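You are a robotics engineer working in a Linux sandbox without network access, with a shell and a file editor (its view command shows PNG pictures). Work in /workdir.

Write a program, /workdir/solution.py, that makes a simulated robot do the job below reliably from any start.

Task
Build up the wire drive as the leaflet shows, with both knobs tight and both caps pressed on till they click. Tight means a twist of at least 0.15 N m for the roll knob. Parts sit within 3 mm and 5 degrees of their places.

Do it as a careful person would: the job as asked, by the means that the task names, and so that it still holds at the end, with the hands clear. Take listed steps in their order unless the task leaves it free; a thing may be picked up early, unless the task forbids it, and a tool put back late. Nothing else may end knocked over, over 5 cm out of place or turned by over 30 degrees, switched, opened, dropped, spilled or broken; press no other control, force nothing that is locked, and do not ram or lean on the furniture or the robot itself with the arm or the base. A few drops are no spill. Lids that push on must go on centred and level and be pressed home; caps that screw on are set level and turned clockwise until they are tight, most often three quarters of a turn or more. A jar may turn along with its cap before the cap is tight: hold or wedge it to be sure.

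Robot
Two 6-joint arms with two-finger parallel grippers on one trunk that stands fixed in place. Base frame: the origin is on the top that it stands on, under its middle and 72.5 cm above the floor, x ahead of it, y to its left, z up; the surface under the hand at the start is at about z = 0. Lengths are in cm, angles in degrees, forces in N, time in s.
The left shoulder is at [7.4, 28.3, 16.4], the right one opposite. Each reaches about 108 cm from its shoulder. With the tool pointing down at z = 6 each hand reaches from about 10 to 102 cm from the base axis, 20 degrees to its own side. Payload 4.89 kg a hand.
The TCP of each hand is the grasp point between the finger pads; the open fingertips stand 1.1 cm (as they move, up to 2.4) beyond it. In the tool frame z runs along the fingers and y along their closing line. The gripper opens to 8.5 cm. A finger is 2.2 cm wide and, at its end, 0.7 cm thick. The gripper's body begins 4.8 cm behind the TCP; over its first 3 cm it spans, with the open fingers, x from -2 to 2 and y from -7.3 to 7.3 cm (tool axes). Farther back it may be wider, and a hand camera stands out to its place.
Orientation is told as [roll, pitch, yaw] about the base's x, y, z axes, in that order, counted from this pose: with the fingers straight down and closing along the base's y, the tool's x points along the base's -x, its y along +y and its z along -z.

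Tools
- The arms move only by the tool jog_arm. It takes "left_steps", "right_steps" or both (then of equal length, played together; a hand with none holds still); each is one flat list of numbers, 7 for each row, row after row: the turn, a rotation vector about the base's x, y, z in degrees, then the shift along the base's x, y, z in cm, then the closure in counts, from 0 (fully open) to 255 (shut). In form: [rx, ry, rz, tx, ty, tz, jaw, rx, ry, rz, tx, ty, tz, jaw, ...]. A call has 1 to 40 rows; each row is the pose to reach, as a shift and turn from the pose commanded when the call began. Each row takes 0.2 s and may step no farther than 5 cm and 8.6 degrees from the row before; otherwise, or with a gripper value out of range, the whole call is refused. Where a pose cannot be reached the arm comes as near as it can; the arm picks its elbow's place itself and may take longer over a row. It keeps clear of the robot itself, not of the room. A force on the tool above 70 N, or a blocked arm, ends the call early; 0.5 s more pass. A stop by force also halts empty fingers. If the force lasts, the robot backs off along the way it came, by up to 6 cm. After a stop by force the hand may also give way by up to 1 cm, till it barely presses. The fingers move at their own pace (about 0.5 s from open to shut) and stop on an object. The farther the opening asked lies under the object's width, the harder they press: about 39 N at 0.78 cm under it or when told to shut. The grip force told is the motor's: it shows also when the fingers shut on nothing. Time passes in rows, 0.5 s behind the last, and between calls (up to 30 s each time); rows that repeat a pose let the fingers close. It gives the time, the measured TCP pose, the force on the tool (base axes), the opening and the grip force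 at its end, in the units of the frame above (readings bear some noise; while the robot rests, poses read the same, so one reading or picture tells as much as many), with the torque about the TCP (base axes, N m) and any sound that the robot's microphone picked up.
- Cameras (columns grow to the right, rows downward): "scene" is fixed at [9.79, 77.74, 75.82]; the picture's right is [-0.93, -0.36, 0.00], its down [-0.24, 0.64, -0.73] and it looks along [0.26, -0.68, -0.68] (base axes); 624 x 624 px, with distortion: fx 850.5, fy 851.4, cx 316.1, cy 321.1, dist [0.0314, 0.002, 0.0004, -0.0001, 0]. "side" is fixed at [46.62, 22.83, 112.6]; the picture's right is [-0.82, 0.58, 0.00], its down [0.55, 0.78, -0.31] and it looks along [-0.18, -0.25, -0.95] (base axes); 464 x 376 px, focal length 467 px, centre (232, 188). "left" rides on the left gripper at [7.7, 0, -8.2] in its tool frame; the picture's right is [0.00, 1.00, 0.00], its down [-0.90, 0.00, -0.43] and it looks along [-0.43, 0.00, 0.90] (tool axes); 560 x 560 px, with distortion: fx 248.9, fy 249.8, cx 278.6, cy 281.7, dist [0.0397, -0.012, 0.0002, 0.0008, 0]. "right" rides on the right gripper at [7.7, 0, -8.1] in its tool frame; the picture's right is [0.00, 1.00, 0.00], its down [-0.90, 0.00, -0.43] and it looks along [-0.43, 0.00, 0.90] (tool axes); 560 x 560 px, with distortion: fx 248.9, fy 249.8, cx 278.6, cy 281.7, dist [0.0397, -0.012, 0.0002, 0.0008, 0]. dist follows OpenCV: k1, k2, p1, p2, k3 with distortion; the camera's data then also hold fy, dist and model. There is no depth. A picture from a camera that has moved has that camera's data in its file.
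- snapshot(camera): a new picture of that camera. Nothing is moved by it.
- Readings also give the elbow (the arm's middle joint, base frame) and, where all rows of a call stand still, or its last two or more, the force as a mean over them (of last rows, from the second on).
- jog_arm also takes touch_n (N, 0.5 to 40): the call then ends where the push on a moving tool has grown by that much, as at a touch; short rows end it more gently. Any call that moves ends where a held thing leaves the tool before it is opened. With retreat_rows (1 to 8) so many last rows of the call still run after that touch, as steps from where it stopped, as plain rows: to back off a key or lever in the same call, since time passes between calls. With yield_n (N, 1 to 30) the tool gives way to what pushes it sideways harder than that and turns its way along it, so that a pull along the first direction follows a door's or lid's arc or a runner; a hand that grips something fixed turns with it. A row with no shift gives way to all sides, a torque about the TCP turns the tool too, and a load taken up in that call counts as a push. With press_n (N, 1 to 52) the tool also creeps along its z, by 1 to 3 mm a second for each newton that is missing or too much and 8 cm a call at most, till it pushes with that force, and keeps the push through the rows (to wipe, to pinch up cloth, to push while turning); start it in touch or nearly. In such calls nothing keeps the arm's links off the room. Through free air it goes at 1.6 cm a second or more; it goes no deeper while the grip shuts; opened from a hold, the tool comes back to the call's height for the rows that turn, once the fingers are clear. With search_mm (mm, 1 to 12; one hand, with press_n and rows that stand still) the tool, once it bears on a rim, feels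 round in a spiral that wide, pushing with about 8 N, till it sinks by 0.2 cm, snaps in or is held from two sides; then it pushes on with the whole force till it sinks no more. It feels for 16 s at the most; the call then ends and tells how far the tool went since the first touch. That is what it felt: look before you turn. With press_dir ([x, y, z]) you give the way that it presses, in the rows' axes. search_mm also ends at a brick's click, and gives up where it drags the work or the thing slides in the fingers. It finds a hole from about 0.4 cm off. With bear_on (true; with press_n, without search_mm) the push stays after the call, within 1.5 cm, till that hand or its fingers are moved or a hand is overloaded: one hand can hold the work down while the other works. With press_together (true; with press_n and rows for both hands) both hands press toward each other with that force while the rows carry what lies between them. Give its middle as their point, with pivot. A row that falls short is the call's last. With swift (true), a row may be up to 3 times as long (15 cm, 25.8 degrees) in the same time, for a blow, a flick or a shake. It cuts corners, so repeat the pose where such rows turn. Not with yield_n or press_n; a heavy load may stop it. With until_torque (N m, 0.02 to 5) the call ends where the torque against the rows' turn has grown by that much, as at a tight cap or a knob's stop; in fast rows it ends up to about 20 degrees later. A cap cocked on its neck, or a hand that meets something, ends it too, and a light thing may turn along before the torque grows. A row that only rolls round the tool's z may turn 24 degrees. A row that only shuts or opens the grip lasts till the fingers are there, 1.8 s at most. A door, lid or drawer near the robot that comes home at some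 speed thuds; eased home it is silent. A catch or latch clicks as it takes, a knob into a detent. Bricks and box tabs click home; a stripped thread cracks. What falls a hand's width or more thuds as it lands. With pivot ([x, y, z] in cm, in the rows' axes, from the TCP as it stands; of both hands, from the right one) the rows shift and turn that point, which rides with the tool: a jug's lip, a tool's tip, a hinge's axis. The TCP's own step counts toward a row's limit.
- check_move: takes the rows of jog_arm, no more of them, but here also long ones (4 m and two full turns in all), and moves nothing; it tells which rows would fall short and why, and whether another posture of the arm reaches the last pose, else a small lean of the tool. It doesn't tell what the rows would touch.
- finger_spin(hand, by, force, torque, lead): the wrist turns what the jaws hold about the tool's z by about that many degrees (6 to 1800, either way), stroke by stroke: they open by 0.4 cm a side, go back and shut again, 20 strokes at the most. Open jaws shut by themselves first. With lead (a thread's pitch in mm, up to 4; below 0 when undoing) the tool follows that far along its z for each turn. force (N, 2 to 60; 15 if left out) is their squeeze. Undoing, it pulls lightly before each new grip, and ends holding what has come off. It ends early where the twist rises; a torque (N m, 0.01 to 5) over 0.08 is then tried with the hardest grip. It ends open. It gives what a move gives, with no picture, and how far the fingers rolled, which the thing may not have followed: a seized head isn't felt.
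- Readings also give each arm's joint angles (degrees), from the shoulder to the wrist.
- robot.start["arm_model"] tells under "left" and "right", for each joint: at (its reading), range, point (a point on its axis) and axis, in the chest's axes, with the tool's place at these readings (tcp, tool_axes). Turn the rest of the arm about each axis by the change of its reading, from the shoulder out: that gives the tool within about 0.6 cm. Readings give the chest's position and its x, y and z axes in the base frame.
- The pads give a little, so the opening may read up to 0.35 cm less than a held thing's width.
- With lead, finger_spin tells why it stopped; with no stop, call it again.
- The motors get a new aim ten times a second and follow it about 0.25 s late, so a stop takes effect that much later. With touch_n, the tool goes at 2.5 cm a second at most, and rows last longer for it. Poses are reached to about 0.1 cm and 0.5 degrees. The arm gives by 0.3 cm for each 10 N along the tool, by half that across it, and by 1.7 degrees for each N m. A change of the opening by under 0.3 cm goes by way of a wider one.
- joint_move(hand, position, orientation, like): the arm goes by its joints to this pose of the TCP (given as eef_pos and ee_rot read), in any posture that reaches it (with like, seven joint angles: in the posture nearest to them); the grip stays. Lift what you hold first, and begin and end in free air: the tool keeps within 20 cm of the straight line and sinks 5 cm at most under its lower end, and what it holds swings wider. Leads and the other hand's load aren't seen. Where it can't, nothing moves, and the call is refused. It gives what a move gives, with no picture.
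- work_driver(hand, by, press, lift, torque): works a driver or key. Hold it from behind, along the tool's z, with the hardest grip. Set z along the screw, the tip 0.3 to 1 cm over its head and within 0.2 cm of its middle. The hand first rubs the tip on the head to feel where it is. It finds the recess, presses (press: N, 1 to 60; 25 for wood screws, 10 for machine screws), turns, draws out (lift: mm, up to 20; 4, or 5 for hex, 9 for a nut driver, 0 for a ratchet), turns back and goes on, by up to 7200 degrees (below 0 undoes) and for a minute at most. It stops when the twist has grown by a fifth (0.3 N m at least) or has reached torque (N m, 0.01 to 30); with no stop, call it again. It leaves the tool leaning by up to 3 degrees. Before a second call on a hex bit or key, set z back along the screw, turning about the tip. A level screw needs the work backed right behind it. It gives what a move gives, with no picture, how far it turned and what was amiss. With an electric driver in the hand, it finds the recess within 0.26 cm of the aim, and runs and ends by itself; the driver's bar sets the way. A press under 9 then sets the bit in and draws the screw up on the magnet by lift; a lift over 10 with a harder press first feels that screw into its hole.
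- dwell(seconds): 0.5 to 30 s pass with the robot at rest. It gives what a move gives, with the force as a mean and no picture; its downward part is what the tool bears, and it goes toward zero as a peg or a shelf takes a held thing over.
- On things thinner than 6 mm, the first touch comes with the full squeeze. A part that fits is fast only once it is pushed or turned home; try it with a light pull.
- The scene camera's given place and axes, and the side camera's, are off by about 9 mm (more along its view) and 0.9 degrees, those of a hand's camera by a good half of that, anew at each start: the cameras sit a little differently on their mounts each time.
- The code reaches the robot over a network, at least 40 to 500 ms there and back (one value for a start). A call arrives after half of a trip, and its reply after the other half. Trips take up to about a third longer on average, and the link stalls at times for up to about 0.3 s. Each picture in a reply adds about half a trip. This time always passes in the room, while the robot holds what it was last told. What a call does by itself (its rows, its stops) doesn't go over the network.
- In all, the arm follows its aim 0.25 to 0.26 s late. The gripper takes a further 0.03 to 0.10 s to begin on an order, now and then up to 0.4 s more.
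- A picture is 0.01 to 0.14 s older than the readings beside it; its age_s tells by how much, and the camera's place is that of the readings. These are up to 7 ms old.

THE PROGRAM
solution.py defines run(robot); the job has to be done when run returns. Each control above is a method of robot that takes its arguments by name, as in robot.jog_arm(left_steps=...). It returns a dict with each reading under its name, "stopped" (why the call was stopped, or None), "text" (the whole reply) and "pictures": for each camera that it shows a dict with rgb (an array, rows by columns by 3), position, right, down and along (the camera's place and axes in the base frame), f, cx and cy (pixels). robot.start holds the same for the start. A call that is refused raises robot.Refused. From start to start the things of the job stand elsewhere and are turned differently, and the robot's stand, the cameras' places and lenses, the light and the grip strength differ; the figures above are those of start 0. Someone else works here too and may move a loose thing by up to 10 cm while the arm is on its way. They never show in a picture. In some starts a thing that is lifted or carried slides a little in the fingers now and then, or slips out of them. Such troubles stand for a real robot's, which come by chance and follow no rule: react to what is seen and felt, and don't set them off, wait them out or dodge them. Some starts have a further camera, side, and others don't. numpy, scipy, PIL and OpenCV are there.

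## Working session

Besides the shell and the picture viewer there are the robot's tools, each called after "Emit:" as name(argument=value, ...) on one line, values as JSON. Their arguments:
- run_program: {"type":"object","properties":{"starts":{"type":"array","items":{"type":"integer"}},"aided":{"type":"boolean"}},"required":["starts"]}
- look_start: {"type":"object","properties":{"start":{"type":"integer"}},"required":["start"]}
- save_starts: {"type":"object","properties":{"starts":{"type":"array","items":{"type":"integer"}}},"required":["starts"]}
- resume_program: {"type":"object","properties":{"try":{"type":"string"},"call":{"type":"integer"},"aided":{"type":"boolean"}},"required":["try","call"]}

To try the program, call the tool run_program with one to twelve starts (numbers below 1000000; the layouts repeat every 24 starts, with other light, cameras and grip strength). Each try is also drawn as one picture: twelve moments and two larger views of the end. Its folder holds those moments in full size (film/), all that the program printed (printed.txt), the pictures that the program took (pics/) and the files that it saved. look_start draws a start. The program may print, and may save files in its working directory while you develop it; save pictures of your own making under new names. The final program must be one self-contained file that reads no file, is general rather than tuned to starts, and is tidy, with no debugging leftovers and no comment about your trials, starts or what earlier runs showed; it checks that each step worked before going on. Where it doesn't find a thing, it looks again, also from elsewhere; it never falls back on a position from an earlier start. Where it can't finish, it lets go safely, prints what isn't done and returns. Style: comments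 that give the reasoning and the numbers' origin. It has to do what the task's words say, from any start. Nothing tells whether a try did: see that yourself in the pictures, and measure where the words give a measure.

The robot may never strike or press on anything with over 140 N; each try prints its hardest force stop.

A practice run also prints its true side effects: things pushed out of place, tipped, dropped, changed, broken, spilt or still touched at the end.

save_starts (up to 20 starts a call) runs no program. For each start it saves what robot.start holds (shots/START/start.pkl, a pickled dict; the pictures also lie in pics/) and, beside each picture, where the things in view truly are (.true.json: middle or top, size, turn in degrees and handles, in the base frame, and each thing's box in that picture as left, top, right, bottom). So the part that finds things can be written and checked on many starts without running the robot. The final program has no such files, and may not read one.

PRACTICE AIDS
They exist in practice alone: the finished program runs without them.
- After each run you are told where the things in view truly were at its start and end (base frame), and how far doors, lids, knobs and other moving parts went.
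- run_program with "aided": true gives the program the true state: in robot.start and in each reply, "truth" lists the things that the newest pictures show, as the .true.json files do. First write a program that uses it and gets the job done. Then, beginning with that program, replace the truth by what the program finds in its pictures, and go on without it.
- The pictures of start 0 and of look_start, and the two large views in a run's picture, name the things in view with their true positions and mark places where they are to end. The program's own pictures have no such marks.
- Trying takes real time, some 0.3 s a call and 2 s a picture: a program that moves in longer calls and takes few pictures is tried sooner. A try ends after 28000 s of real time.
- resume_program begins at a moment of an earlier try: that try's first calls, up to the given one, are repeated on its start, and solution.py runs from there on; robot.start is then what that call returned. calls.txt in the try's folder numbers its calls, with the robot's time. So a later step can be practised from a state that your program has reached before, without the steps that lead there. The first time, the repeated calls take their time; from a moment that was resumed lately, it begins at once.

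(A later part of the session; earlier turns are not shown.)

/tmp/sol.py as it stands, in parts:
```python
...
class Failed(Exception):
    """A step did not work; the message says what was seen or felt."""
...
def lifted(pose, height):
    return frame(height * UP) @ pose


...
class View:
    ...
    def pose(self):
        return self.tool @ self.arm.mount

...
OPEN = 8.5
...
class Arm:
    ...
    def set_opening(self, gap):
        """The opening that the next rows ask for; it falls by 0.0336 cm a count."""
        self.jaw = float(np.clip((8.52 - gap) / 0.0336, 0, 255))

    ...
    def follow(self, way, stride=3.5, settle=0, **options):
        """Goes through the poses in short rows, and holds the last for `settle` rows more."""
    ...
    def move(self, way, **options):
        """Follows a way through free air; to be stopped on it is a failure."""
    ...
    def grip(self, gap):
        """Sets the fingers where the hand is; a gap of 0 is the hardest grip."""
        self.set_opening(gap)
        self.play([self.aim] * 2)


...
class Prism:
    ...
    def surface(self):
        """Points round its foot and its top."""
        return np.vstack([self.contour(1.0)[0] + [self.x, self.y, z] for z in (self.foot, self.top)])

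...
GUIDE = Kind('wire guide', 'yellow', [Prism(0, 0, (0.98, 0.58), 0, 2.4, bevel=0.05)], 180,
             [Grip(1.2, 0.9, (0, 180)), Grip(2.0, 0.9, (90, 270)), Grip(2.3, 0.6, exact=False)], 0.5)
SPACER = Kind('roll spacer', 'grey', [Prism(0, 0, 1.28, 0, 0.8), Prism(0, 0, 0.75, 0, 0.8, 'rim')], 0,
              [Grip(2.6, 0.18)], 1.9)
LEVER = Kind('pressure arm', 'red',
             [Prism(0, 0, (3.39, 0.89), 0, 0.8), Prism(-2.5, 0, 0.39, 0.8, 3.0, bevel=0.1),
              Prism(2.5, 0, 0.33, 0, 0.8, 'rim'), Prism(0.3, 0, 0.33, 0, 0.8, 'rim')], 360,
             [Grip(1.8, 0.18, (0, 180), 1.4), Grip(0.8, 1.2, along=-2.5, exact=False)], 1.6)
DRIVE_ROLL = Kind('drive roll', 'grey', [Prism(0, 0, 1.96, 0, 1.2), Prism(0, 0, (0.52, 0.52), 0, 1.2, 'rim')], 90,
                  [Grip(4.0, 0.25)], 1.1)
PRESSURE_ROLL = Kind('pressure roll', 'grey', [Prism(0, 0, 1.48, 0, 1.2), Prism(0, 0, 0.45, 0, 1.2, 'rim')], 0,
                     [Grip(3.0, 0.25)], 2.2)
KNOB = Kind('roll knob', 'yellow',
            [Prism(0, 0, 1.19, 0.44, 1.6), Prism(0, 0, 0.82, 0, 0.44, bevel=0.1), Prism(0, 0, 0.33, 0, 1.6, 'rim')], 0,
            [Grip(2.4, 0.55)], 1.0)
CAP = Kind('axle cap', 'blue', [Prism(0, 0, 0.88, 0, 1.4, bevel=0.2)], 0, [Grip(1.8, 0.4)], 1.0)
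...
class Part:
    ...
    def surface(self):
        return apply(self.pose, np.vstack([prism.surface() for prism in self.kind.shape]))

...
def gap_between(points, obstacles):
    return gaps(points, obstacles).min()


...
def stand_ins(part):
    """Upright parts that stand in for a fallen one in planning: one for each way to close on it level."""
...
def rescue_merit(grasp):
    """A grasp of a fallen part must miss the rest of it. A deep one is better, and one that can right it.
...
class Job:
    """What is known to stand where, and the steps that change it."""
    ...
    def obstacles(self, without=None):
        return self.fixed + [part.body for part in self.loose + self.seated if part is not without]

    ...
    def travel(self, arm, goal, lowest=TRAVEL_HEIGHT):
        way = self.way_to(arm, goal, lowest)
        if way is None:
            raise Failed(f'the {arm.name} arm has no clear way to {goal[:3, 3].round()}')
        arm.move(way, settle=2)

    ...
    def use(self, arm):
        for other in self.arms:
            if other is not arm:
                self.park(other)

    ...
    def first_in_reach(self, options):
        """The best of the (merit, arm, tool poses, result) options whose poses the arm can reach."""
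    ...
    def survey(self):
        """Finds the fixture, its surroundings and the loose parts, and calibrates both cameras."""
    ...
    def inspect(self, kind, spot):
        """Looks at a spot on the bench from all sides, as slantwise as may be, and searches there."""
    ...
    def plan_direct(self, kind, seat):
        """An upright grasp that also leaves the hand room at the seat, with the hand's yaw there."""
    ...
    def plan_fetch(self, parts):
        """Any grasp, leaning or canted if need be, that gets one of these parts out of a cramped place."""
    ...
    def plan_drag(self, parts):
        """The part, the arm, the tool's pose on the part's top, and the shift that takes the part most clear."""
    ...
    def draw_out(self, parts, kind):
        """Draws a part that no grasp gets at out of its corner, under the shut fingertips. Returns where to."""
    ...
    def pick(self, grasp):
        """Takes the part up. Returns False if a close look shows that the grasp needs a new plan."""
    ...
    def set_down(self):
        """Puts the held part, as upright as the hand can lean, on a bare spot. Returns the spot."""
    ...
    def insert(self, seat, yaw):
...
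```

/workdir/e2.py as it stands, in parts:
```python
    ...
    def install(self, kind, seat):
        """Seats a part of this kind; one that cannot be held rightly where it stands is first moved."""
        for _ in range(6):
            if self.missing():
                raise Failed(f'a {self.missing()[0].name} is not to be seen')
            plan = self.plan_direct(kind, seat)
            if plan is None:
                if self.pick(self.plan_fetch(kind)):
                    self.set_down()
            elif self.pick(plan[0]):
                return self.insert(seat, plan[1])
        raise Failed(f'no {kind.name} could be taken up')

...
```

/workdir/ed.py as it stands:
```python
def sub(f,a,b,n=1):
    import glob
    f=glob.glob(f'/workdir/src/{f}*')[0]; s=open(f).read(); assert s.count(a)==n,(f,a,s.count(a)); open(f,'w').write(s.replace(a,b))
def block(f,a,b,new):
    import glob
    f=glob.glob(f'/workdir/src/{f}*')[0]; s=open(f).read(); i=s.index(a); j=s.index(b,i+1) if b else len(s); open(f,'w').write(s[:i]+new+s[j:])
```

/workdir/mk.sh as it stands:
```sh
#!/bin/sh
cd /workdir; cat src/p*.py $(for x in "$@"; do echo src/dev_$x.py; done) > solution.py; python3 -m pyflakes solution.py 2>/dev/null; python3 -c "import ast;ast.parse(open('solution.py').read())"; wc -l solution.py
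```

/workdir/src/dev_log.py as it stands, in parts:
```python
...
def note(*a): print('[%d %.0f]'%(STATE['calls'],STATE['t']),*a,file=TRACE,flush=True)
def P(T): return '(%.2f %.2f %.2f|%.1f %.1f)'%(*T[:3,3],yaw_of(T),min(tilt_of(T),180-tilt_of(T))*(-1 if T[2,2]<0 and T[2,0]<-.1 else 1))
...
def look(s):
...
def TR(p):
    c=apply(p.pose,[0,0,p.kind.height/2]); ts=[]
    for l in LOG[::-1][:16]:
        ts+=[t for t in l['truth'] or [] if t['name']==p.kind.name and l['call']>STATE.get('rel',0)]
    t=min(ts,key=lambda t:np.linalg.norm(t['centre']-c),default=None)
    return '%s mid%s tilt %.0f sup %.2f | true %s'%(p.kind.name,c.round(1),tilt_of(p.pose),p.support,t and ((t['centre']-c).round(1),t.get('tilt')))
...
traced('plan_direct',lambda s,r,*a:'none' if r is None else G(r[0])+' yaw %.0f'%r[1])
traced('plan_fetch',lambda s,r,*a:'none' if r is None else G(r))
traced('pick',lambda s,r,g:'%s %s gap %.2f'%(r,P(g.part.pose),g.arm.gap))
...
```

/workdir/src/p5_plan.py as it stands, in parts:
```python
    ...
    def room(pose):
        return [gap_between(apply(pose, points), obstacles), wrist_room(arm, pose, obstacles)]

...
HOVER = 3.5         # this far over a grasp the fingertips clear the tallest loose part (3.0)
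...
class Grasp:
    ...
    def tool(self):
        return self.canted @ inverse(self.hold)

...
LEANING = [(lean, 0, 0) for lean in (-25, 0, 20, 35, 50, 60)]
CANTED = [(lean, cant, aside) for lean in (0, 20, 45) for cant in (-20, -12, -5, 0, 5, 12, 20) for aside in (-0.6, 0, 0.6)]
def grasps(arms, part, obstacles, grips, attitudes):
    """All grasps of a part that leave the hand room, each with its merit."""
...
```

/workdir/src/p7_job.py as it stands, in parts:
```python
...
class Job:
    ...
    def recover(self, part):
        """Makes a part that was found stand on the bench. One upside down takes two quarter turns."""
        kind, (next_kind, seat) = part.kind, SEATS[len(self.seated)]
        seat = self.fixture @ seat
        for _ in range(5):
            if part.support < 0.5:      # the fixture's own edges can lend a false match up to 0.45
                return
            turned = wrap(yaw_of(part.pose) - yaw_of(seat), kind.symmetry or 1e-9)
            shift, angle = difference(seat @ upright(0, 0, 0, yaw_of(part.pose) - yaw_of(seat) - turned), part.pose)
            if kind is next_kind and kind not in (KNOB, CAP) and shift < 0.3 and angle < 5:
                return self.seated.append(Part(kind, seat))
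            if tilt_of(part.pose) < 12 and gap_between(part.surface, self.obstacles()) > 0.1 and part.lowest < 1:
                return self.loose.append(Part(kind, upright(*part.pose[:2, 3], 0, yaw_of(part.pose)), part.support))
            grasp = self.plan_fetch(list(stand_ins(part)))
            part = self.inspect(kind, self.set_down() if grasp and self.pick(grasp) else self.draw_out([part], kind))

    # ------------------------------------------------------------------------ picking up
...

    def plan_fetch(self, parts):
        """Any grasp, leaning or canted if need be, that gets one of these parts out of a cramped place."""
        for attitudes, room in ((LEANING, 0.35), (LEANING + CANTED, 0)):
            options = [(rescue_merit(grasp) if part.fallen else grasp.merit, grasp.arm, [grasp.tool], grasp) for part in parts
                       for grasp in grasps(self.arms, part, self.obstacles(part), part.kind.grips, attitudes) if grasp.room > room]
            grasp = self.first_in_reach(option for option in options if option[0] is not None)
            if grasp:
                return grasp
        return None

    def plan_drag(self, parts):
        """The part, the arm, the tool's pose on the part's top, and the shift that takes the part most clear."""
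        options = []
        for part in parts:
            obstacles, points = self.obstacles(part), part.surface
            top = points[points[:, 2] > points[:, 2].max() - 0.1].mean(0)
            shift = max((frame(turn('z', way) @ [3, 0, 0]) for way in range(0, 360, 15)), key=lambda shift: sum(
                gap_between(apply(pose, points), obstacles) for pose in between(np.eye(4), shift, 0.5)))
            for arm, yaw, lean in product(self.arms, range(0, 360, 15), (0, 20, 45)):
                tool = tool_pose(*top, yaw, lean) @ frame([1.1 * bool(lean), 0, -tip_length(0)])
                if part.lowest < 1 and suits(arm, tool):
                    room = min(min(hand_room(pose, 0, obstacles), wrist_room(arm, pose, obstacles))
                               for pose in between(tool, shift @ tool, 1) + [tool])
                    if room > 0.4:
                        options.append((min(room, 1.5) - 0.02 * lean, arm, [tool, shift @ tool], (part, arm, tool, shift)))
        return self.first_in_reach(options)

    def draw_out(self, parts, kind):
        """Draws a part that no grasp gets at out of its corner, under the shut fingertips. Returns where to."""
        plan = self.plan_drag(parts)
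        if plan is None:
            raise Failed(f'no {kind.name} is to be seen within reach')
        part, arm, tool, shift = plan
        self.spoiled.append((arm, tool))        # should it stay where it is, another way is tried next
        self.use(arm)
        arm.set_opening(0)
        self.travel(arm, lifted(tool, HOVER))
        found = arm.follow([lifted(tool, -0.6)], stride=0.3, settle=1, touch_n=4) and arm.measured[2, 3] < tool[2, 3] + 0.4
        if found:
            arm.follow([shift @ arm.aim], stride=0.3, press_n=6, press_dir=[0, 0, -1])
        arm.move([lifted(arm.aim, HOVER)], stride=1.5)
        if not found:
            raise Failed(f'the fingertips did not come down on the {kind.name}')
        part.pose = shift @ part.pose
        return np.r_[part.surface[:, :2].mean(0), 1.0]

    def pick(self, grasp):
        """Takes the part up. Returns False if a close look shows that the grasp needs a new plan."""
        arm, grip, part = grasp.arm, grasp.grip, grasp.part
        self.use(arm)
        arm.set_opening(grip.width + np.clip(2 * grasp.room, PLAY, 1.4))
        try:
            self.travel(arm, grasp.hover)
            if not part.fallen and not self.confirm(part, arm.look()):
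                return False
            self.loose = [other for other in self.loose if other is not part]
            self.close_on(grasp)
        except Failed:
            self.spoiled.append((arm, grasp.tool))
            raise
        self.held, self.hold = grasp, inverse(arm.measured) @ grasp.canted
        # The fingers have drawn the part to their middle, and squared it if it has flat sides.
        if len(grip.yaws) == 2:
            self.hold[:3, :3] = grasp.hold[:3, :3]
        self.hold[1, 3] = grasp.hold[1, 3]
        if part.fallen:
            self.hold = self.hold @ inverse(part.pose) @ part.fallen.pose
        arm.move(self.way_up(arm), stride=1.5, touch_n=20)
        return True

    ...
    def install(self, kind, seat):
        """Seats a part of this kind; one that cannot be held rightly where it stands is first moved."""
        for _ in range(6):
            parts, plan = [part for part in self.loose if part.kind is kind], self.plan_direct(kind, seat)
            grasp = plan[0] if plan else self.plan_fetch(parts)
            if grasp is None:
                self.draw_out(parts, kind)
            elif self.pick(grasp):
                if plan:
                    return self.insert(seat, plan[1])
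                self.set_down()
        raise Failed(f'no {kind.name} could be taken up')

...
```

```bash
cd /workdir && cat > src/dev_drag.py <<'E'

def build(s):
    s.survey()
    for kind in (SPACER,CAP,GUIDE,DRIVE_ROLL,PRESSURE_ROLL,KNOB,LEVER):
        part=min((p for p in s.loose if p.kind is kind),key=lambda p:gap_between(p.surface,s.obstacles(p)))
        before=part.pose.copy()
        try:
            t0=time.process_time(); s.draw_out([part],kind); arm=[a for a in s.arms if a.gap<1][0]; STATE['rel']=STATE['calls']; tool=arm.aim.copy()
            arm.grip(OPEN); arm.move([lifted(arm.aim,6)],settle=2); v=arm.look()
            note('=== DRAG',P(before),'->',P(part.pose),'tool',P(tool),TR(part),'cpu %.0f'%(time.process_time()-t0))
        except Failed as e: note('=== DRAG FAILED',kind.name,e)
Job.build=build
E
sed -i "s/traced('plan_fetch'/traced('draw_out',lambda s,r,*a:str(r.round(1)))\ntraced('plan_fetch'/" src/dev_log.py; ./mk.sh log drag
```

```text
1854 solution.py
```

Emit:
run_program(starts=[15,14,2], aided=true)

```text
start 15: the program ran to its end; ended at 196 s after 166 calls; force stops 0; side effects: none; picture: runs/029_start15/film.png
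truly, at the start (base frame, cm): wire guide middle [32.3, 18.6, 1.2], turned 151.0 degrees; wire guide middle [14.6, -19.4, 1.2], turned -110.0 degrees; wire guide middle [8.9, 5.3, 1.2], turned 45.0 degrees; roll spacer middle [36.5, 15.6, 0.4], turned -178.0 degrees; drive roll middle [13.5, 15.8, 0.6], turned -1.0 degrees; pressure arm middle [26.0, 31.6, 1.5], turned -120.0 degrees; pressure roll middle [34.8, 34.7, 0.6], turned 152.0 degrees; roll spacer middle [40.7, -5.4, 0.4], turned 71.0 degrees; drive roll middle [22.6, 18.8, 0.6], turned -176.0 degrees; pressure arm middle [32.6, -31.0, 1.5], turned -81.0 degrees; pressure roll middle [47.8, -11.6, 0.6], turned 41.0 degrees; drive guard middle [51.6, -28.9, 1.4], turned -164.0 degrees; roll knob middle [19.8, 12.1, 0.8], turned 173.0 degrees; axle cap middle [42.3, 15.1, 0.7], turned -36.0 degrees; roll knob middle [16.8, 3.5, 0.8], turned -127.0 degrees; axle cap middle [20.4, -26.5, 0.7], turned -147.0 degrees
truly, at the end (base frame, cm): wire guide middle [32.3, 18.6, 1.2], turned 151.0 degrees; wire guide middle [14.6, -19.4, 1.2], turned -110.0 degrees; wire guide middle [10.4, 7.8, 1.2], turned 45.0 degrees; roll spacer middle [36.5, 15.6, 0.4], turned -178.0 degrees; drive roll middle [16.8, 24.9, 0.6], turned 9.0 degrees; pressure arm middle [23.5, 30.1, 1.5], turned -120.0 degrees; pressure roll middle [34.8, 34.7, 0.6], turned 152.0 degrees; roll spacer middle [42.2, -7.9, 0.4], turned 71.0 degrees; drive roll middle [22.6, 18.8, 0.6], turned -176.0 degrees; pressure arm middle [32.6, -31.0, 1.5], turned -81.0 degrees; pressure roll middle [48.6, -14.3, 0.6], turned 41.0 degrees; drive guard middle [51.6, -28.9, 1.4], turned -164.0 degrees; roll knob middle [17.7, 10.7, 0.8], turned 173.0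 degrees; axle cap middle [41.8, 17.6, 0.7], turned -35.0 degrees; roll knob middle [16.8, 3.5, 0.8], turned -127.0 degrees; axle cap middle [20.4, -26.5, 0.7], turned -147.0 degrees
Not done, still to be put in: wire guide, wire guide, wire guide, roll spacer, roll spacer, pressure arm, pressure arm, drive roll, drive roll, pressure roll, pressure roll, roll knob, roll knob, axle cap, axle cap, drive guard
seated 0 t 195.6 calls 166

start 14: the program ran to its end; ended at 237 s after 128 calls; force stops 0; side effects: none; picture: runs/029_start14/film.png
truly, at the start (base frame, cm): wire guide middle [8.7, -27.1, 1.2], turned -34.0 degrees; wire guide middle [22.8, 14.9, 1.2], turned -120.0 degrees; wire guide middle [46.1, -15.3, 1.2], turned 177.0 degrees; roll spacer middle [18.8, 17.6, 0.4], turned 91.0 degrees; drive roll middle [3.7, 8.8, 0.6], turned -160.0 degrees; pressure arm middle [38.1, 9.2, 1.5], turned 129.0 degrees; pressure roll middle [30.1, 15.2, 0.6], turned 139.0 degrees; roll spacer middle [10.5, 2.9, 0.4], turned 156.0 degrees; drive roll middle [52.2, -18.7, 0.6], turned -94.0 degrees; pressure arm middle [21.8, -41.3, 1.5], turned 157.0 degrees; pressure roll middle [10.3, -7.2, 0.6], turned 157.0 degrees; drive guard middle [42.4, -37.0, 1.4], turned 0.0 degrees; roll knob middle [30.6, 32.0, 0.8], turned -144.0 degrees; axle cap middle [17.7, 3.1, 0.7], turned -102.0 degrees; roll knob middle [4.6, -21.6, 0.8], turned 72.0 degrees; axle cap middle [41.7, -0.6, 0.7], turned -95.0 degrees
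truly, at the end (base frame, cm): wire guide middle [23.5, 12.2, 1.2], turned -120.0 degrees; wire guide middle [46.1, -15.3, 1.2], turned 177.0 degrees; roll spacer middle [18.8, 17.6, 0.4], turned 91.0 degrees; drive roll middle [4.5, 11.6, 0.6], turned -160.0 degrees; pressure arm middle [43.2, 9.7, 1.5], turned 141.0 degrees; pressure roll middle [30.1, 15.2, 0.6], turned 139.0 degrees; roll spacer middle [12.0, 5.5, 0.4], turned 155.0 degrees; drive roll middle [52.2, -18.7, 0.6], turned -94.0 degrees; pressure arm middle [21.8, -41.3, 1.5], turned 157.0 degrees; pressure roll middle [11.7, -9.7, 0.6], turned 157.0 degrees; drive guard middle [42.4, -37.0, 1.4], turned 0.0 degrees; roll knob middle [30.6, 32.0, 0.8], turned -144.0 degrees; axle cap middle [17.7, 3.1, 0.7], turned -102.0 degrees; roll knob middle [4.1, -20.6, 0.8], turned 72.0 degrees; axle cap middle [42.9, 1.3, 0.7], turned -95.0 degrees
Not done, still to be put in: wire guide, wire guide, wire guide, roll spacer, roll spacer, pressure arm, pressure arm, drive roll, drive roll, pressure roll, pressure roll, roll knob, roll knob, axle cap, axle cap, drive guard
seated 0 t 236.7 calls 128

start 2: the program ran to its end; ended at 264 s after 148 calls; force stops 0; side effects: none; picture: runs/029_start2/film.png
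truly, at the start (base frame, cm): wire guide middle [16.1, -25.2, 1.2], turned -51.0 degrees; wire guide middle [46.1, -1.4, 1.2], turned 109.0 degrees; wire guide middle [34.1, -30.7, 1.2], turned -82.0 degrees; roll spacer middle [6.8, 16.8, 0.4], turned 115.0 degrees; drive roll middle [12.8, 2.2, 0.6], turned -146.0 degrees; pressure arm middle [25.3, 13.7, 1.5], turned -173.0 degrees; pressure roll middle [40.9, 25.9, 0.6], turned -114.0 degrees; roll spacer middle [27.0, 22.7, 0.4], turned -160.0 degrees; drive roll middle [14.3, -11.0, 0.6], turned 86.0 degrees; pressure arm middle [27.4, -27.4, 1.5], turned -113.0 degrees; pressure roll middle [22.0, -17.1, 0.6], turned -165.0 degrees; drive guard middle [53.8, -23.1, 1.4], turned -175.0 degrees; roll knob middle [35.9, 11.5, 0.8], turned -51.0 degrees; axle cap middle [18.5, 19.6, 0.7], turned -29.0 degrees; roll knob middle [61.0, -33.6, 0.8], turned 123.0 degrees; axle cap middle [21.9, -10.8, 0.7], turned 85.0 degrees
truly, at the end (base frame, cm): wire guide middle [16.1, -25.2, 1.2], turned -51.0 degrees; wire guide middle [47.6, 1.1, 1.2], turned 109.0 degrees; wire guide middle [34.1, -30.7, 1.2], turned -82.0 degrees; roll spacer middle [6.8, 16.8, 0.4], turned 115.0 degrees; drive roll middle [14.3, 4.6, 0.6], turned -146.0 degrees; pressure arm middle [22.7, 12.2, 1.5], turned -173.0 degrees; pressure roll middle [40.9, 25.9, 0.6], turned -114.0 degrees; roll spacer middle [24.6, 27.7, 0.4], turned -136.0 degrees; drive roll middle [14.3, -11.0, 0.6], turned 86.0 degrees; pressure arm middle [27.4, -27.4, 1.5], turned -113.0 degrees; pressure roll middle [19.5, -18.6, 0.6], turned -165.0 degrees; drive guard middle [53.8, -23.1, 1.4], turned -175.0 degrees; roll knob middle [35.9, 11.5, 0.8],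 turned -51.0 degrees; axle cap middle [18.5, 19.6, 0.7], turned -29.0 degrees; roll knob middle [60.3, -36.3, 0.8], turned 123.0 degrees; axle cap middle [22.7, -8.2, 0.7], turned 85.0 degrees
Not done, still to be put in: wire guide, wire guide, wire guide, roll spacer, roll spacer, pressure arm, pressure arm, drive roll, drive roll, pressure roll, pressure roll, roll knob, roll knob, axle cap, axle cap, drive guard
seated 0 t 264.1 calls 148
```

```bash
cd /workdir && for r in 15 14 2; do echo == $r; grep "DRAG\|press_n\|FAILED\|Error" runs/029_start$r/trace.txt | sed 's/ 0.00|/|/g; s/  */ /g; s/array//; s/.press_dir.: \[0, 0, -1\]//' | cut -c1-230; done
```

```text
== 15
[60 86] jog_arm {'press_n': 6, } [42.15, -7.93, 3.17] [-0.6, 1.1, 5.1] 0.0 []
[64 90] === DRAG (40.69 -5.39|180.0 0.0) -> (42.19 -7.99|180.0 0.0) tool (42.15 -7.91 6.62|-0.1 0.2) roll spacer mid[42.2 -8. 0.4] tilt 0 sup 0.80 | true (([0. , 0.1, 0. ]), 0) cpu 3
[70 103] jog_arm {'press_n': 6, } [41.53, 17.83, 3.78] [0.6, -1.6, 5.6] 0.01 []
[74 107] === DRAG (42.33 14.99|90.2 0.0) -> (41.55 17.89|90.2 0.0) tool (41.49 17.84 7.20|0.4 0.3) axle cap mid[41.5 17.9 0.7] tilt 0 sup 0.62 | true (([ 0.3, -0.3, 0. ]), 0) cpu 3
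[80 120] jog_arm {'press_n': 6, } [10.45, 7.86, 4.79] [-0.9, -2.6, 5.8] 0.0 []
[84 124] === DRAG (8.91 5.41|-135.7 0.0) -> (10.41 8.01|-135.7 0.0) tool (10.48 7.88 8.22|75.0 0.3) wire guide mid[10.4 8. 1.2] tilt 0 sup 0.82 | true (([-0. , -0.2, 0. ]), 0) cpu 3
[134 141] draw_out FAILED the fingertips did not come down on the drive roll
[134 141] === DRAG FAILED drive roll the fingertips did not come down on the drive roll
[140 155] jog_arm {'press_n': 6, } [48.51, -14.54, 3.58] [0.2, 1.4, 4.9] 0.0 []
[144 159] === DRAG (47.72 -11.62|89.8 0.0) -> (48.49 -14.52|89.8 0.0) tool (48.48 -14.51 7.03|29.8 0.1) pressure roll mid[ 48.5 -14.5 0.6] tilt 0 sup 0.74 | true (([0.1, 0.2, 0. ]), 0) cpu 3
[150 173] jog_arm {'press_n': 6, } [17.31, 10.55, 3.97] [0.5, 1.2, 5.3] 0.01 []
[154 177] === DRAG (19.84 12.06|66.2 0.0) -> (17.24 10.56|66.2 0.0) tool (17.27 10.57 7.44|15.0 0.1) roll knob mid[17.2 10.6 0.8] tilt 0 sup 0.74 | true (([0.5, 0.1, 0. ]), 0) cpu 3
[160 187] jog_arm {'press_n': 6, } [24.68, 32.32, 5.58] [1.9, 1.4, 6.5] 0.0 []
[164 191] === DRAG (26.05 31.58|-120.6 0.0) -> (23.45 30.08|-120.6 0.0) tool (24.63 32.33 9.07|0.2 19.7) pressure arm mid[23.5 30.1 1.5] tilt 0 sup 0.83 | true (([0., 0., 0.]), 0) cpu 1
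== 14
[60 94] jog_arm {'press_n': 6, } [12.04, 5.41, 3.2] [-0.3, -2.4, 5.1] 0.01 []
[64 98] === DRAG (10.53 2.92|90.9 0.0) -> (12.03 5.51|90.9 0.0) tool (12.05 5.42 6.63|-150.2 0.1) roll spacer mid[12. 5.5 0.4] tilt 0 sup 0.83 | true (([-0., -0., 0.]), 0) cpu 3
[71 118] jog_arm {'press_n': 6, } [43.2, 2.0, 3.78] [-1.3, -2.3, 5.8] 0.0 []
[75 122] === DRAG (41.62 -0.54|113.1 0.0) -> (43.12 2.06|113.1 0.0) tool (43.19 2.04 7.20|90.1 0.1) axle cap mid[43.1 2.1 0.7] tilt 0 sup 0.77 | true (([-0.2, -0.8, 0. ]), 0) cpu 3
[81 136] jog_arm {'press_n': 6, } [23.67, 12.02, 4.79] [-1.2, 1.3, 7.4] 0.0 []
[85 140] === DRAG (22.76 14.91|-120.7 0.0) -> (23.53 12.01|-120.7 0.0) tool (23.63 12.04 8.25|45.1 0.1) wire guide mid[23.5 12. 1.2] tilt 0 sup 0.82 | true (([-0. , 0.2, 0. ]), 0) cpu 3
[91 156] jog_arm {'press_n': 6, } [4.59, 11.52, 3.58] [0.4, -1.6, 5.1] 0.0 []
[95 161] === DRAG (3.75 8.83|19.7 0.0) -> (4.52 11.73|19.7 0.0) tool (4.59 11.58 7.05|-120.1 0.3) drive roll mid[ 4.5 11.7 0.6] tilt 0 sup 0.83 | true (([-0. , -0.1, -0. ]), 0) cpu 3
[101 179] jog_arm {'press_n': 6, } [11.83, -9.8, 3.59] [-0.7, 1.2, 4.8] 0.0 []
[105 183] === DRAG (10.33 -7.21|180.0 0.0) -> (11.83 -9.81|180.0 0.0) tool (11.82 -9.79 7.01|90.1 0.2) pressure roll mid[11.8 -9.8 0.6] tilt 0 sup 0.80 | true (([-0.1, 0.1, 0. ]), 0) cpu 3
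[114 206] jog_arm {'press_n': 6, } [3.06, -19.1, 4.2] [-0.4, 0.8, -0.2] 0.0 []
[118 210] === DRAG (4.69 -21.56|89.6 0.0) -> (3.19 -18.96|89.6 0.0) tool (3.07 -19.17 7.69|60.2 20.0) roll knob mid[ 3.2 -19. 0.8] tilt 0 sup 0.78 | true (([ 0.9, -1.6, 0. ]), 0) cpu 1
[126 231] draw_out FAILED the fingertips did not come down on the pressure arm
[126 231] === DRAG FAILED pressure arm the fingertips did not come down on the pressure arm
== 2
[60 97] draw_out FAILED the fingertips did not come down on the roll spacer
[60 97] === DRAG FAILED roll spacer the fingertips did not come down on the roll spacer
[66 111] jog_arm {'press_n': 6, } [22.73, -7.95, 3.78] [-0.1, -1.9, 4.4] 0.0 []
[70 116] === DRAG (21.96 -10.73|89.3 0.0) -> (22.74 -7.83|89.3 0.0) tool (22.73 -7.91 7.23|0.1 0.1) axle cap mid[22.7 -7.8 0.7] tilt 0 sup 0.83 | true (([-0. , -0.4, 0. ]), 0) cpu 3
[76 131] jog_arm {'press_n': 6, } [47.58, 1.06, 4.78] [-2.0, -1.6, 6.3] 0.03 []
[80 136] === DRAG (46.10 -1.47|109.7 0.0) -> (47.60 1.13|109.7 0.0) tool (47.56 1.08 8.21|89.6 0.2) wire guide mid[47.6 1.1 1.2] tilt 0 sup 0.88 | true (([ 0., -0., 0.]), 0) cpu 3
[87 158] jog_arm {'press_n': 6, } [14.42, 4.68, 3.58] [-0.4, -1.8, 5.1] 0.0 []
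[91 162] === DRAG (12.88 2.16|124.1 0.0) -> (14.38 4.76|124.1 0.0) tool (14.40 4.72 7.04|165.2 0.1) drive roll mid[14.4 4.8 0.6] tilt 0 sup 0.87 | true (([-0.1, -0.2, 0. ]), 0) cpu 3
[118 192] jog_arm {'press_n': 6, } [19.58, -18.6, 3.57] [1.3, 1.1, 5.5] 0.02 []
[122 197] === DRAG (22.06 -17.13|95.9 0.0) -> (19.46 -18.63|95.9 0.0) tool (19.54 -18.61 7.01|-0.3 0.2) pressure roll mid[ 19.5 -18.6 0.6] tilt 0 sup 0.81 | true (([0., 0., 0.]), 0) cpu 5
[130 230] jog_arm {'press_n': 6, } [60.29, -36.56, 3.99] [0.8, 1.4, 5.3] 0.01 []
[134 234] === DRAG (61.06 -33.64|0.9 0.0) -> (60.29 -36.53|0.9 0.0) tool (60.26 -36.59 7.43|0.1 0.0) roll knob mid[ 60.3 -36.5 0.8] tilt 0 sup 0.85 | true (([0. , 0.2, 0. ]), 0) cpu 16
[142 254] jog_arm {'press_n': 6, } [25.44, 12.48, 5.37] [1.9, -0.4, 5.5] 0.01 []
[146 258] === DRAG (25.37 13.67|-173.0 0.0) -> (22.77 12.17|-173.0 0.0) tool (25.39 12.48 8.79|-0.1 0.2) pressure arm mid[22.8 12.2 1.5] tilt 0 sup 0.89 | true (([-0.1, 0. , 0. ]), 0) cpu 3
```

```bash
cd /workdir && for r in 15 14 2; do echo == $r; grep -B3 -A3 "draw_out FAILED" runs/029_start$r/trace.txt | sed 's/ 0.00|/|/g; s/  */ /g; s/array//; s/.press_dir.: \[0, 0, -1\]//' | cut -c1-260; done; grep -B3 -A1 "114 206" runs/029_start14/trace.txt | cut -c1-200
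```

```text
== 15
[81 121] draw_out [10.4 8. 1. ] cpu 2.8
[84 124] === DRAG (8.91 5.41|-135.7 0.0) -> (10.41 8.01|-135.7 0.0) tool (10.48 7.88 8.22|75.0 0.3) wire guide mid[10.4 8. 1.2] tilt 0 sup 0.82 | true (([-0. , -0.2, 0. ]), 0) cpu 3
[133 140] jog_arm {'touch_n': 4} [13.35, 15.77, 3.22] [0.4, -0.3, 0.5] 0.0 []
[134 141] draw_out FAILED the fingertips did not come down on the drive roll
[134 141] === DRAG FAILED drive roll the fingertips did not come down on the drive roll
[139 152] jog_arm {'touch_n': 4} [47.7, -11.62, 3.56] [-0.2, 0.8, 1.3] 0.0 ['stopped in row 14 (left hand): touch']
[140 155] jog_arm {'press_n': 6, } [48.51, -14.54, 3.58] [0.2, 1.4, 4.9] 0.0 []
== 14
[115 207] draw_out [ 3.2 -19. 1. ] cpu 1.3
[118 210] === DRAG (4.69 -21.56|89.6 0.0) -> (3.19 -18.96|89.6 0.0) tool (3.07 -19.17 7.69|60.2 20.0) roll knob mid[ 3.2 -19. 0.8] tilt 0 sup 0.78 | true (([ 0.9, -1.6, 0. ]), 0) cpu 1
[125 230] jog_arm {'touch_n': 4} [39.66, 7.15, 4.68] [-0.1, 0.0, -0.6] 0.0 []
[126 231] draw_out FAILED the fingertips did not come down on the pressure arm
[126 231] === DRAG FAILED pressure arm the fingertips did not come down on the pressure arm
== 2
[54 77] survey F(35.77 -4.99|0.0 0.0) 16 loose [('cap', 19, 20, 0.56)] cpu 10.0
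[59 95] jog_arm {'touch_n': 4} [27.07, 22.65, 2.61] [0.1, 0.3, -0.3] 0.0 []
[60 97] draw_out FAILED the fingertips did not come down on the roll spacer
[60 97] === DRAG FAILED roll spacer the fingertips did not come down on the roll spacer
[65 108] jog_arm {'touch_n': 4} [21.96, -10.77, 3.8] [0.0, 0.8, 3.4] 0.0 ['stopped in row 14 (left hand): touch']
[66 111] jog_arm {'press_n': 6, } [22.73, -7.95, 3.78] [-0.1, -1.9, 4.4] 0.0 []
[102 180] draw_out [11.8 -9.8  1. ] cpu 3.3
[105 183] === DRAG (10.33 -7.21 0.00|180.0 0.0) -> (11.83 -9.81 0.00|180.0 0.0) tool (11.82 -9.79 7.01|90.1 0.2) pressure roll mid[11.8 -9.8  0.6] tilt 0 sup 0.80 | true (array([-0.1,  0.1,  0. ]), 0)
[113 203]     jog_arm {'touch_n': 4} [4.6, -21.74, 4.21] [-0.2, 0.4, 1.0] 0.0 ['stopped in row 14 (right hand): touch']
[114 206]     jog_arm {'press_n': 6, 'press_dir': [0, 0, -1]} [3.06, -19.1, 4.2] [-0.4, 0.8, -0.2] 0.0 []
[115 207] draw_out [  3.2 -19.    1. ] cpu 1.3
```

```bash
cd /workdir && python3 - <<'E'
from ed import *
sub('p7','''            grasp = self.plan_fetch(list(stand_ins(part)))
            part = self.inspect(kind, self.set_down() if grasp and self.pick(grasp) else self.draw_out([part], kind))
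''','''            part = self.inspect(kind, self.fetch(kind, [part]))
''')
block('p7','    def plan_fetch(self, parts):','    def plan_drag','''    def plan_fetch(self, parts, attitudes, room):
        """The best grasp of any of these parts that leaves the hand this much room."""
        options = [(rescue_merit(grasp) if part.fallen else grasp.merit, grasp.arm, [grasp.tool], grasp) for part in parts
                   for grasp in grasps(self.arms, part, self.obstacles(part), part.kind.grips, attitudes) if grasp.room > room]
        return self.first_in_reach(option for option in options if option[0] is not None)

''')
block('p7','    def draw_out(self','    def pick(self','''    def fetch(self, kind, parts):
        """Brings one of these parts, standing or fallen, to a better place. Returns that spot, if it got so far."""
        standing = all(part in self.loose for part in parts)
        targets = parts if standing else [target for part in parts for target in stand_ins(part)]
        # A standing part is better dragged than taken with under 0.3 of room; a fallen one might roll away.
        grasp = self.plan_fetch(targets, LEANING, 0.35) or self.plan_fetch(targets, LEANING + CANTED, 0.3 * standing)
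        drag = None if grasp else self.plan_drag(parts)
        if drag:
            return self.drag(*drag)
        grasp = grasp or self.plan_fetch(targets, LEANING + CANTED, 0)
        if grasp is None:
            raise Failed(f'no {kind.name} is to be seen within reach')
        return self.set_down() if self.pick(grasp) else None

    def drag(self, part, arm, tool, shift):
        """Draws a part out of its corner under the shut fingertips, whose pads grip it better than the bench does."""
        self.spoiled.append((arm, tool))        # should it stay where it is, another way is tried next
        self.use(arm)
        arm.set_opening(0)
        self.travel(arm, lifted(tool, HOVER))
        found = arm.follow([lifted(tool, -0.6)], stride=0.3, settle=1, touch_n=4) and arm.measured[2, 3] < tool[2, 3] + 0.4
        if found:
            arm.follow([shift @ arm.aim], stride=0.3, press_n=6, press_dir=[0, 0, -1])
        arm.move([lifted(arm.aim, HOVER)], stride=1.5)
        if not found:
            self.loose = [other for other in self.loose if other is not part]
            raise Failed(f'the fingertips did not come down on the {part.kind.name}')
        part.pose = shift @ part.pose
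        return np.r_[part.surface[:, :2].mean(0), 1.0]

''')
block('p7','''            parts, plan = [part for part in self.loose''','''        raise Failed(f'no {kind.name} could be taken up')''','''            plan = self.plan_direct(kind, seat)
            if plan is None:
                self.fetch(kind, [part for part in self.loose if part.kind is kind])
            elif self.pick(plan[0]):
                return self.insert(seat, plan[1])
''')
E
sed -i "s/traced('draw_out',lambda s,r,\*a:str(r.round(1)))/traced('drag',lambda s,r,*a:P(a[2])+str(r.round(1)))/" src/dev_log.py; ./mk.sh log; awk 'length>130' src/p*.py | head; sed -n '/^def grasps/,/^def seating/p' src/p5_plan.py
```

```text
1845 solution.py
def grasps(arms, part, obstacles, grips, attitudes):
    """All grasps of a part that leave the hand room, each with its merit."""
    for grip in grips:
        for yaw, attitude in product(grip.yaws, attitudes):
            grasp = Grasp(None, part, grip, yaw, *attitude)
            if grasp.cover < 0.3 or abs(grasp.back) > 1.0:      # the hand's place is only sure to 0.1
                continue
            tool = grasp.tool
            able = [arm for arm in arms if suits(arm, tool) and wrist_room(arm, tool, obstacles) > 0.5]
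            room = hand_room(tool, grip.width + PLAY, obstacles) if able else 0
            if room > 0.15 and (not grasp.cant or hand_room(grasp.hover, grip.width + PLAY, obstacles) > 0.15):
                seen = in_sight(grasp.hover, apply(part.pose, [grip.along, 0, 1]), obstacles)
                merit = (min(room, 0.4) + 0.6 * min(room, 1.0) + min(grasp.cover, 0.5) + 0.6 * seen + 0.2 * grip.exact
                         + part.support - 0.006 * abs(grasp.lean) - 0.02 * abs(grasp.cant) - 0.4 * abs(grasp.aside))
                for arm in able:
                    stretch = max(np.linalg.norm(tool[:2, 3] - arm.base), 35)
                    yield replace(grasp, arm=arm, room=room, merit=merit - 0.004 * stretch - 0.0005 * abs(twist_of(arm, tool)))


def seating(kind, seat, hold, yaw):
```

View /workdir/runs/027_start1015/film.png

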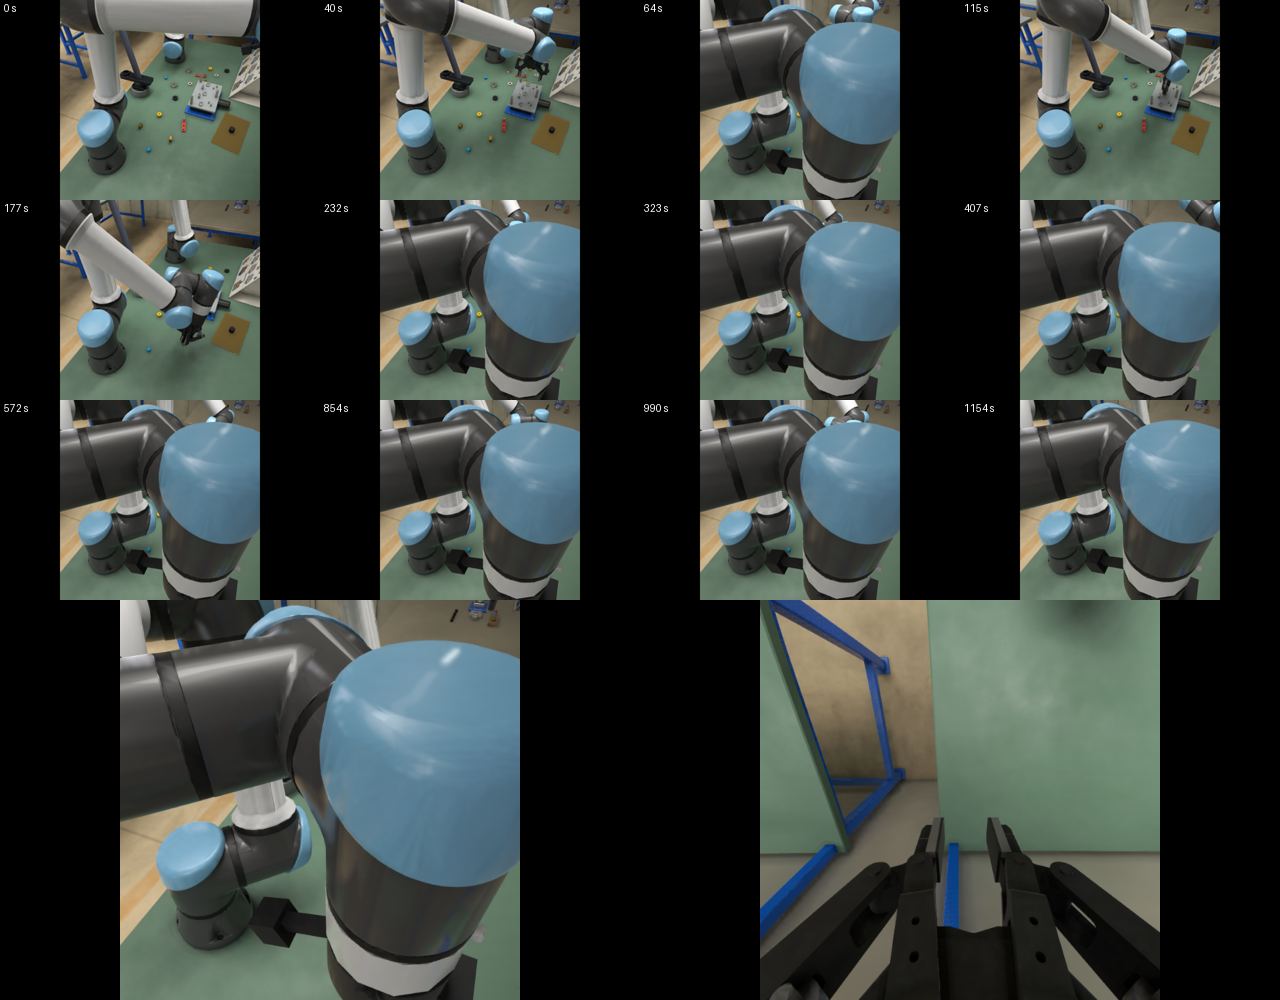

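```bash
cd /workdir && cat > t40.py <<'E'
import sys,glob,cv2,numpy as np
ims=[]
for r in sys.argv[1:]:
    fs=sorted(glob.glob(f'runs/{r}/pics/*.png'),key=lambda f:int(f.split('/')[-1].split('_')[0]))
    im=cv2.imread(fs[-1])[20:400,90:470]; im=cv2.resize(im,(400,400),interpolation=cv2.INTER_CUBIC); cv2.putText(im,r,(3,14),0,.5,(255,255,255),1); ims.append(im)
ims+=[ims[0]*0]*(-len(ims)%4)
cv2.imwrite('v/a.png',np.vstack([np.hstack(ims[i:i+4]) for i in range(0,len(ims),4)]))
E
python3 t40.py 027_start1015 027_start1019 027_start1014 027_start1020; ls runs/027_start1015/pics | tail -4; tail -3 runs/027_start1015/calls.txt
```

```text
570_right.json
570_right.png
574_right.json
574_right.png
522 1144.5 s snapshot
523 1145.0 s check_move
524 1153.5 s jog_arm
```

View /workdir/v/a.png

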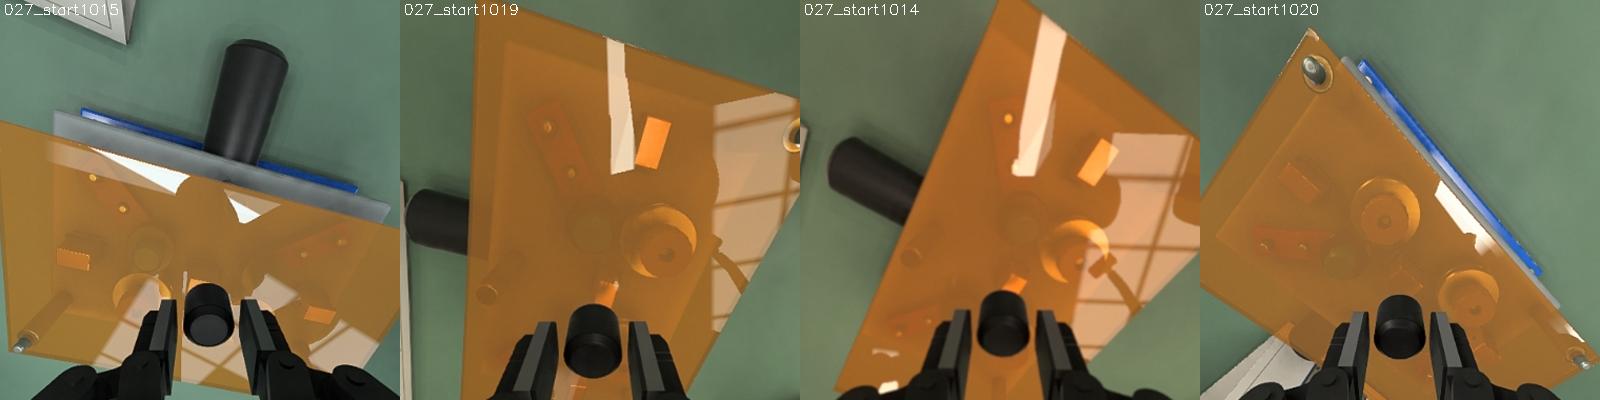

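```bash
cd /workdir && cat > t41.py <<'E'
import sys,glob,cv2,numpy as np
rows=[]
for r in sys.argv[1:]:
    fs=sorted(glob.glob(f'runs/{r}/pics/*.png'),key=lambda f:int(f.split('/')[-1].split('_')[0])); ims=[]
    for f in (fs[-4],fs[-2],fs[-1]):
        im=cv2.imread(f)[100:400,130:430].astype(np.float32)
        if f!=fs[-4]:
            q=cv2.GaussianBlur((im[...,1]+1)/(im[...,2]+1),(0,0),1); m=np.median(q[:200]); im=np.repeat(np.clip(128+(q-m)*1100,0,255)[...,None],3,2)
        im=cv2.resize(im.astype(np.uint8),(420,420),interpolation=cv2.INTER_CUBIC); cv2.putText(im,f[5:],(3,14),0,.5,(0,0,255),1); ims.append(im)
    rows.append(np.hstack(ims))
cv2.imwrite('v/a.png',np.vstack(rows))
E
python3 t41.py 027_start1015 027_start1019
```

```text
(no output)
```

View /workdir/v/a.png

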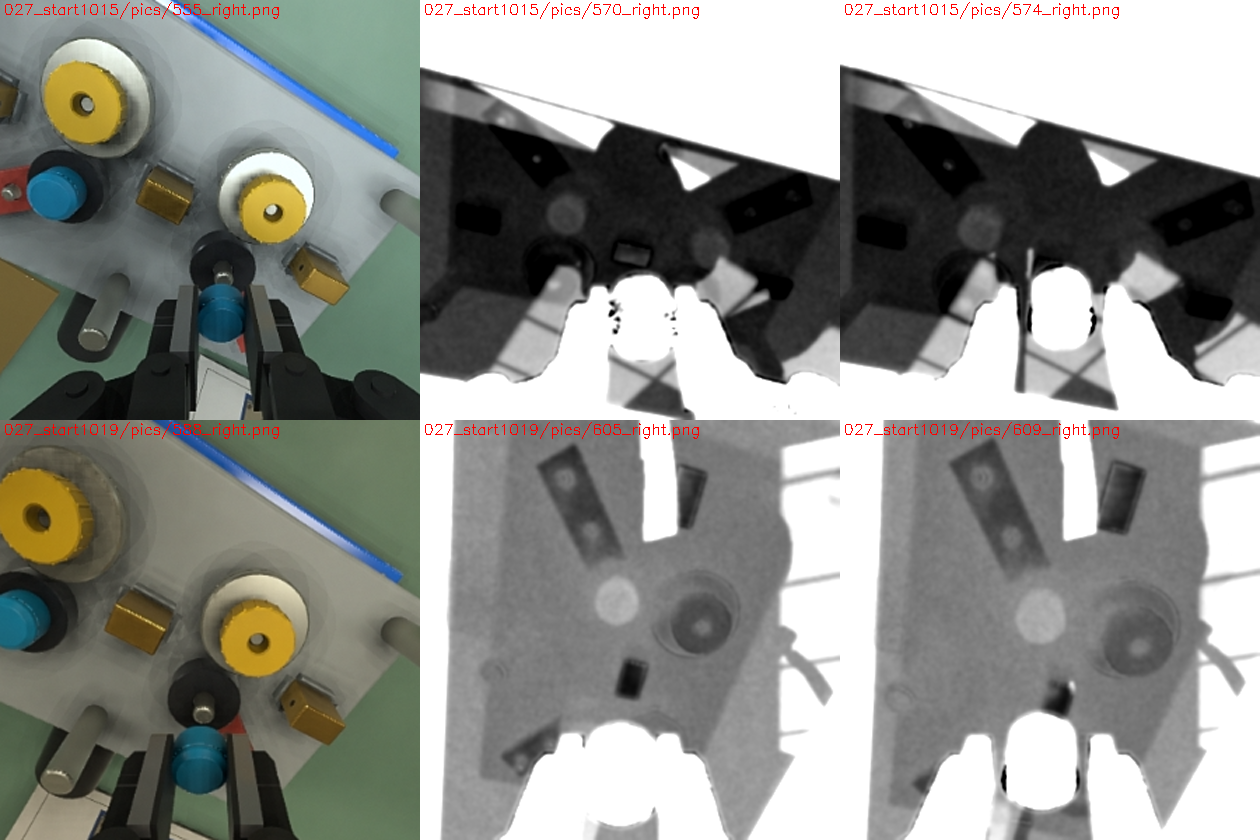

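```bash
cd /workdir && ./mk.sh log drop
```

```text
1870 solution.py
```

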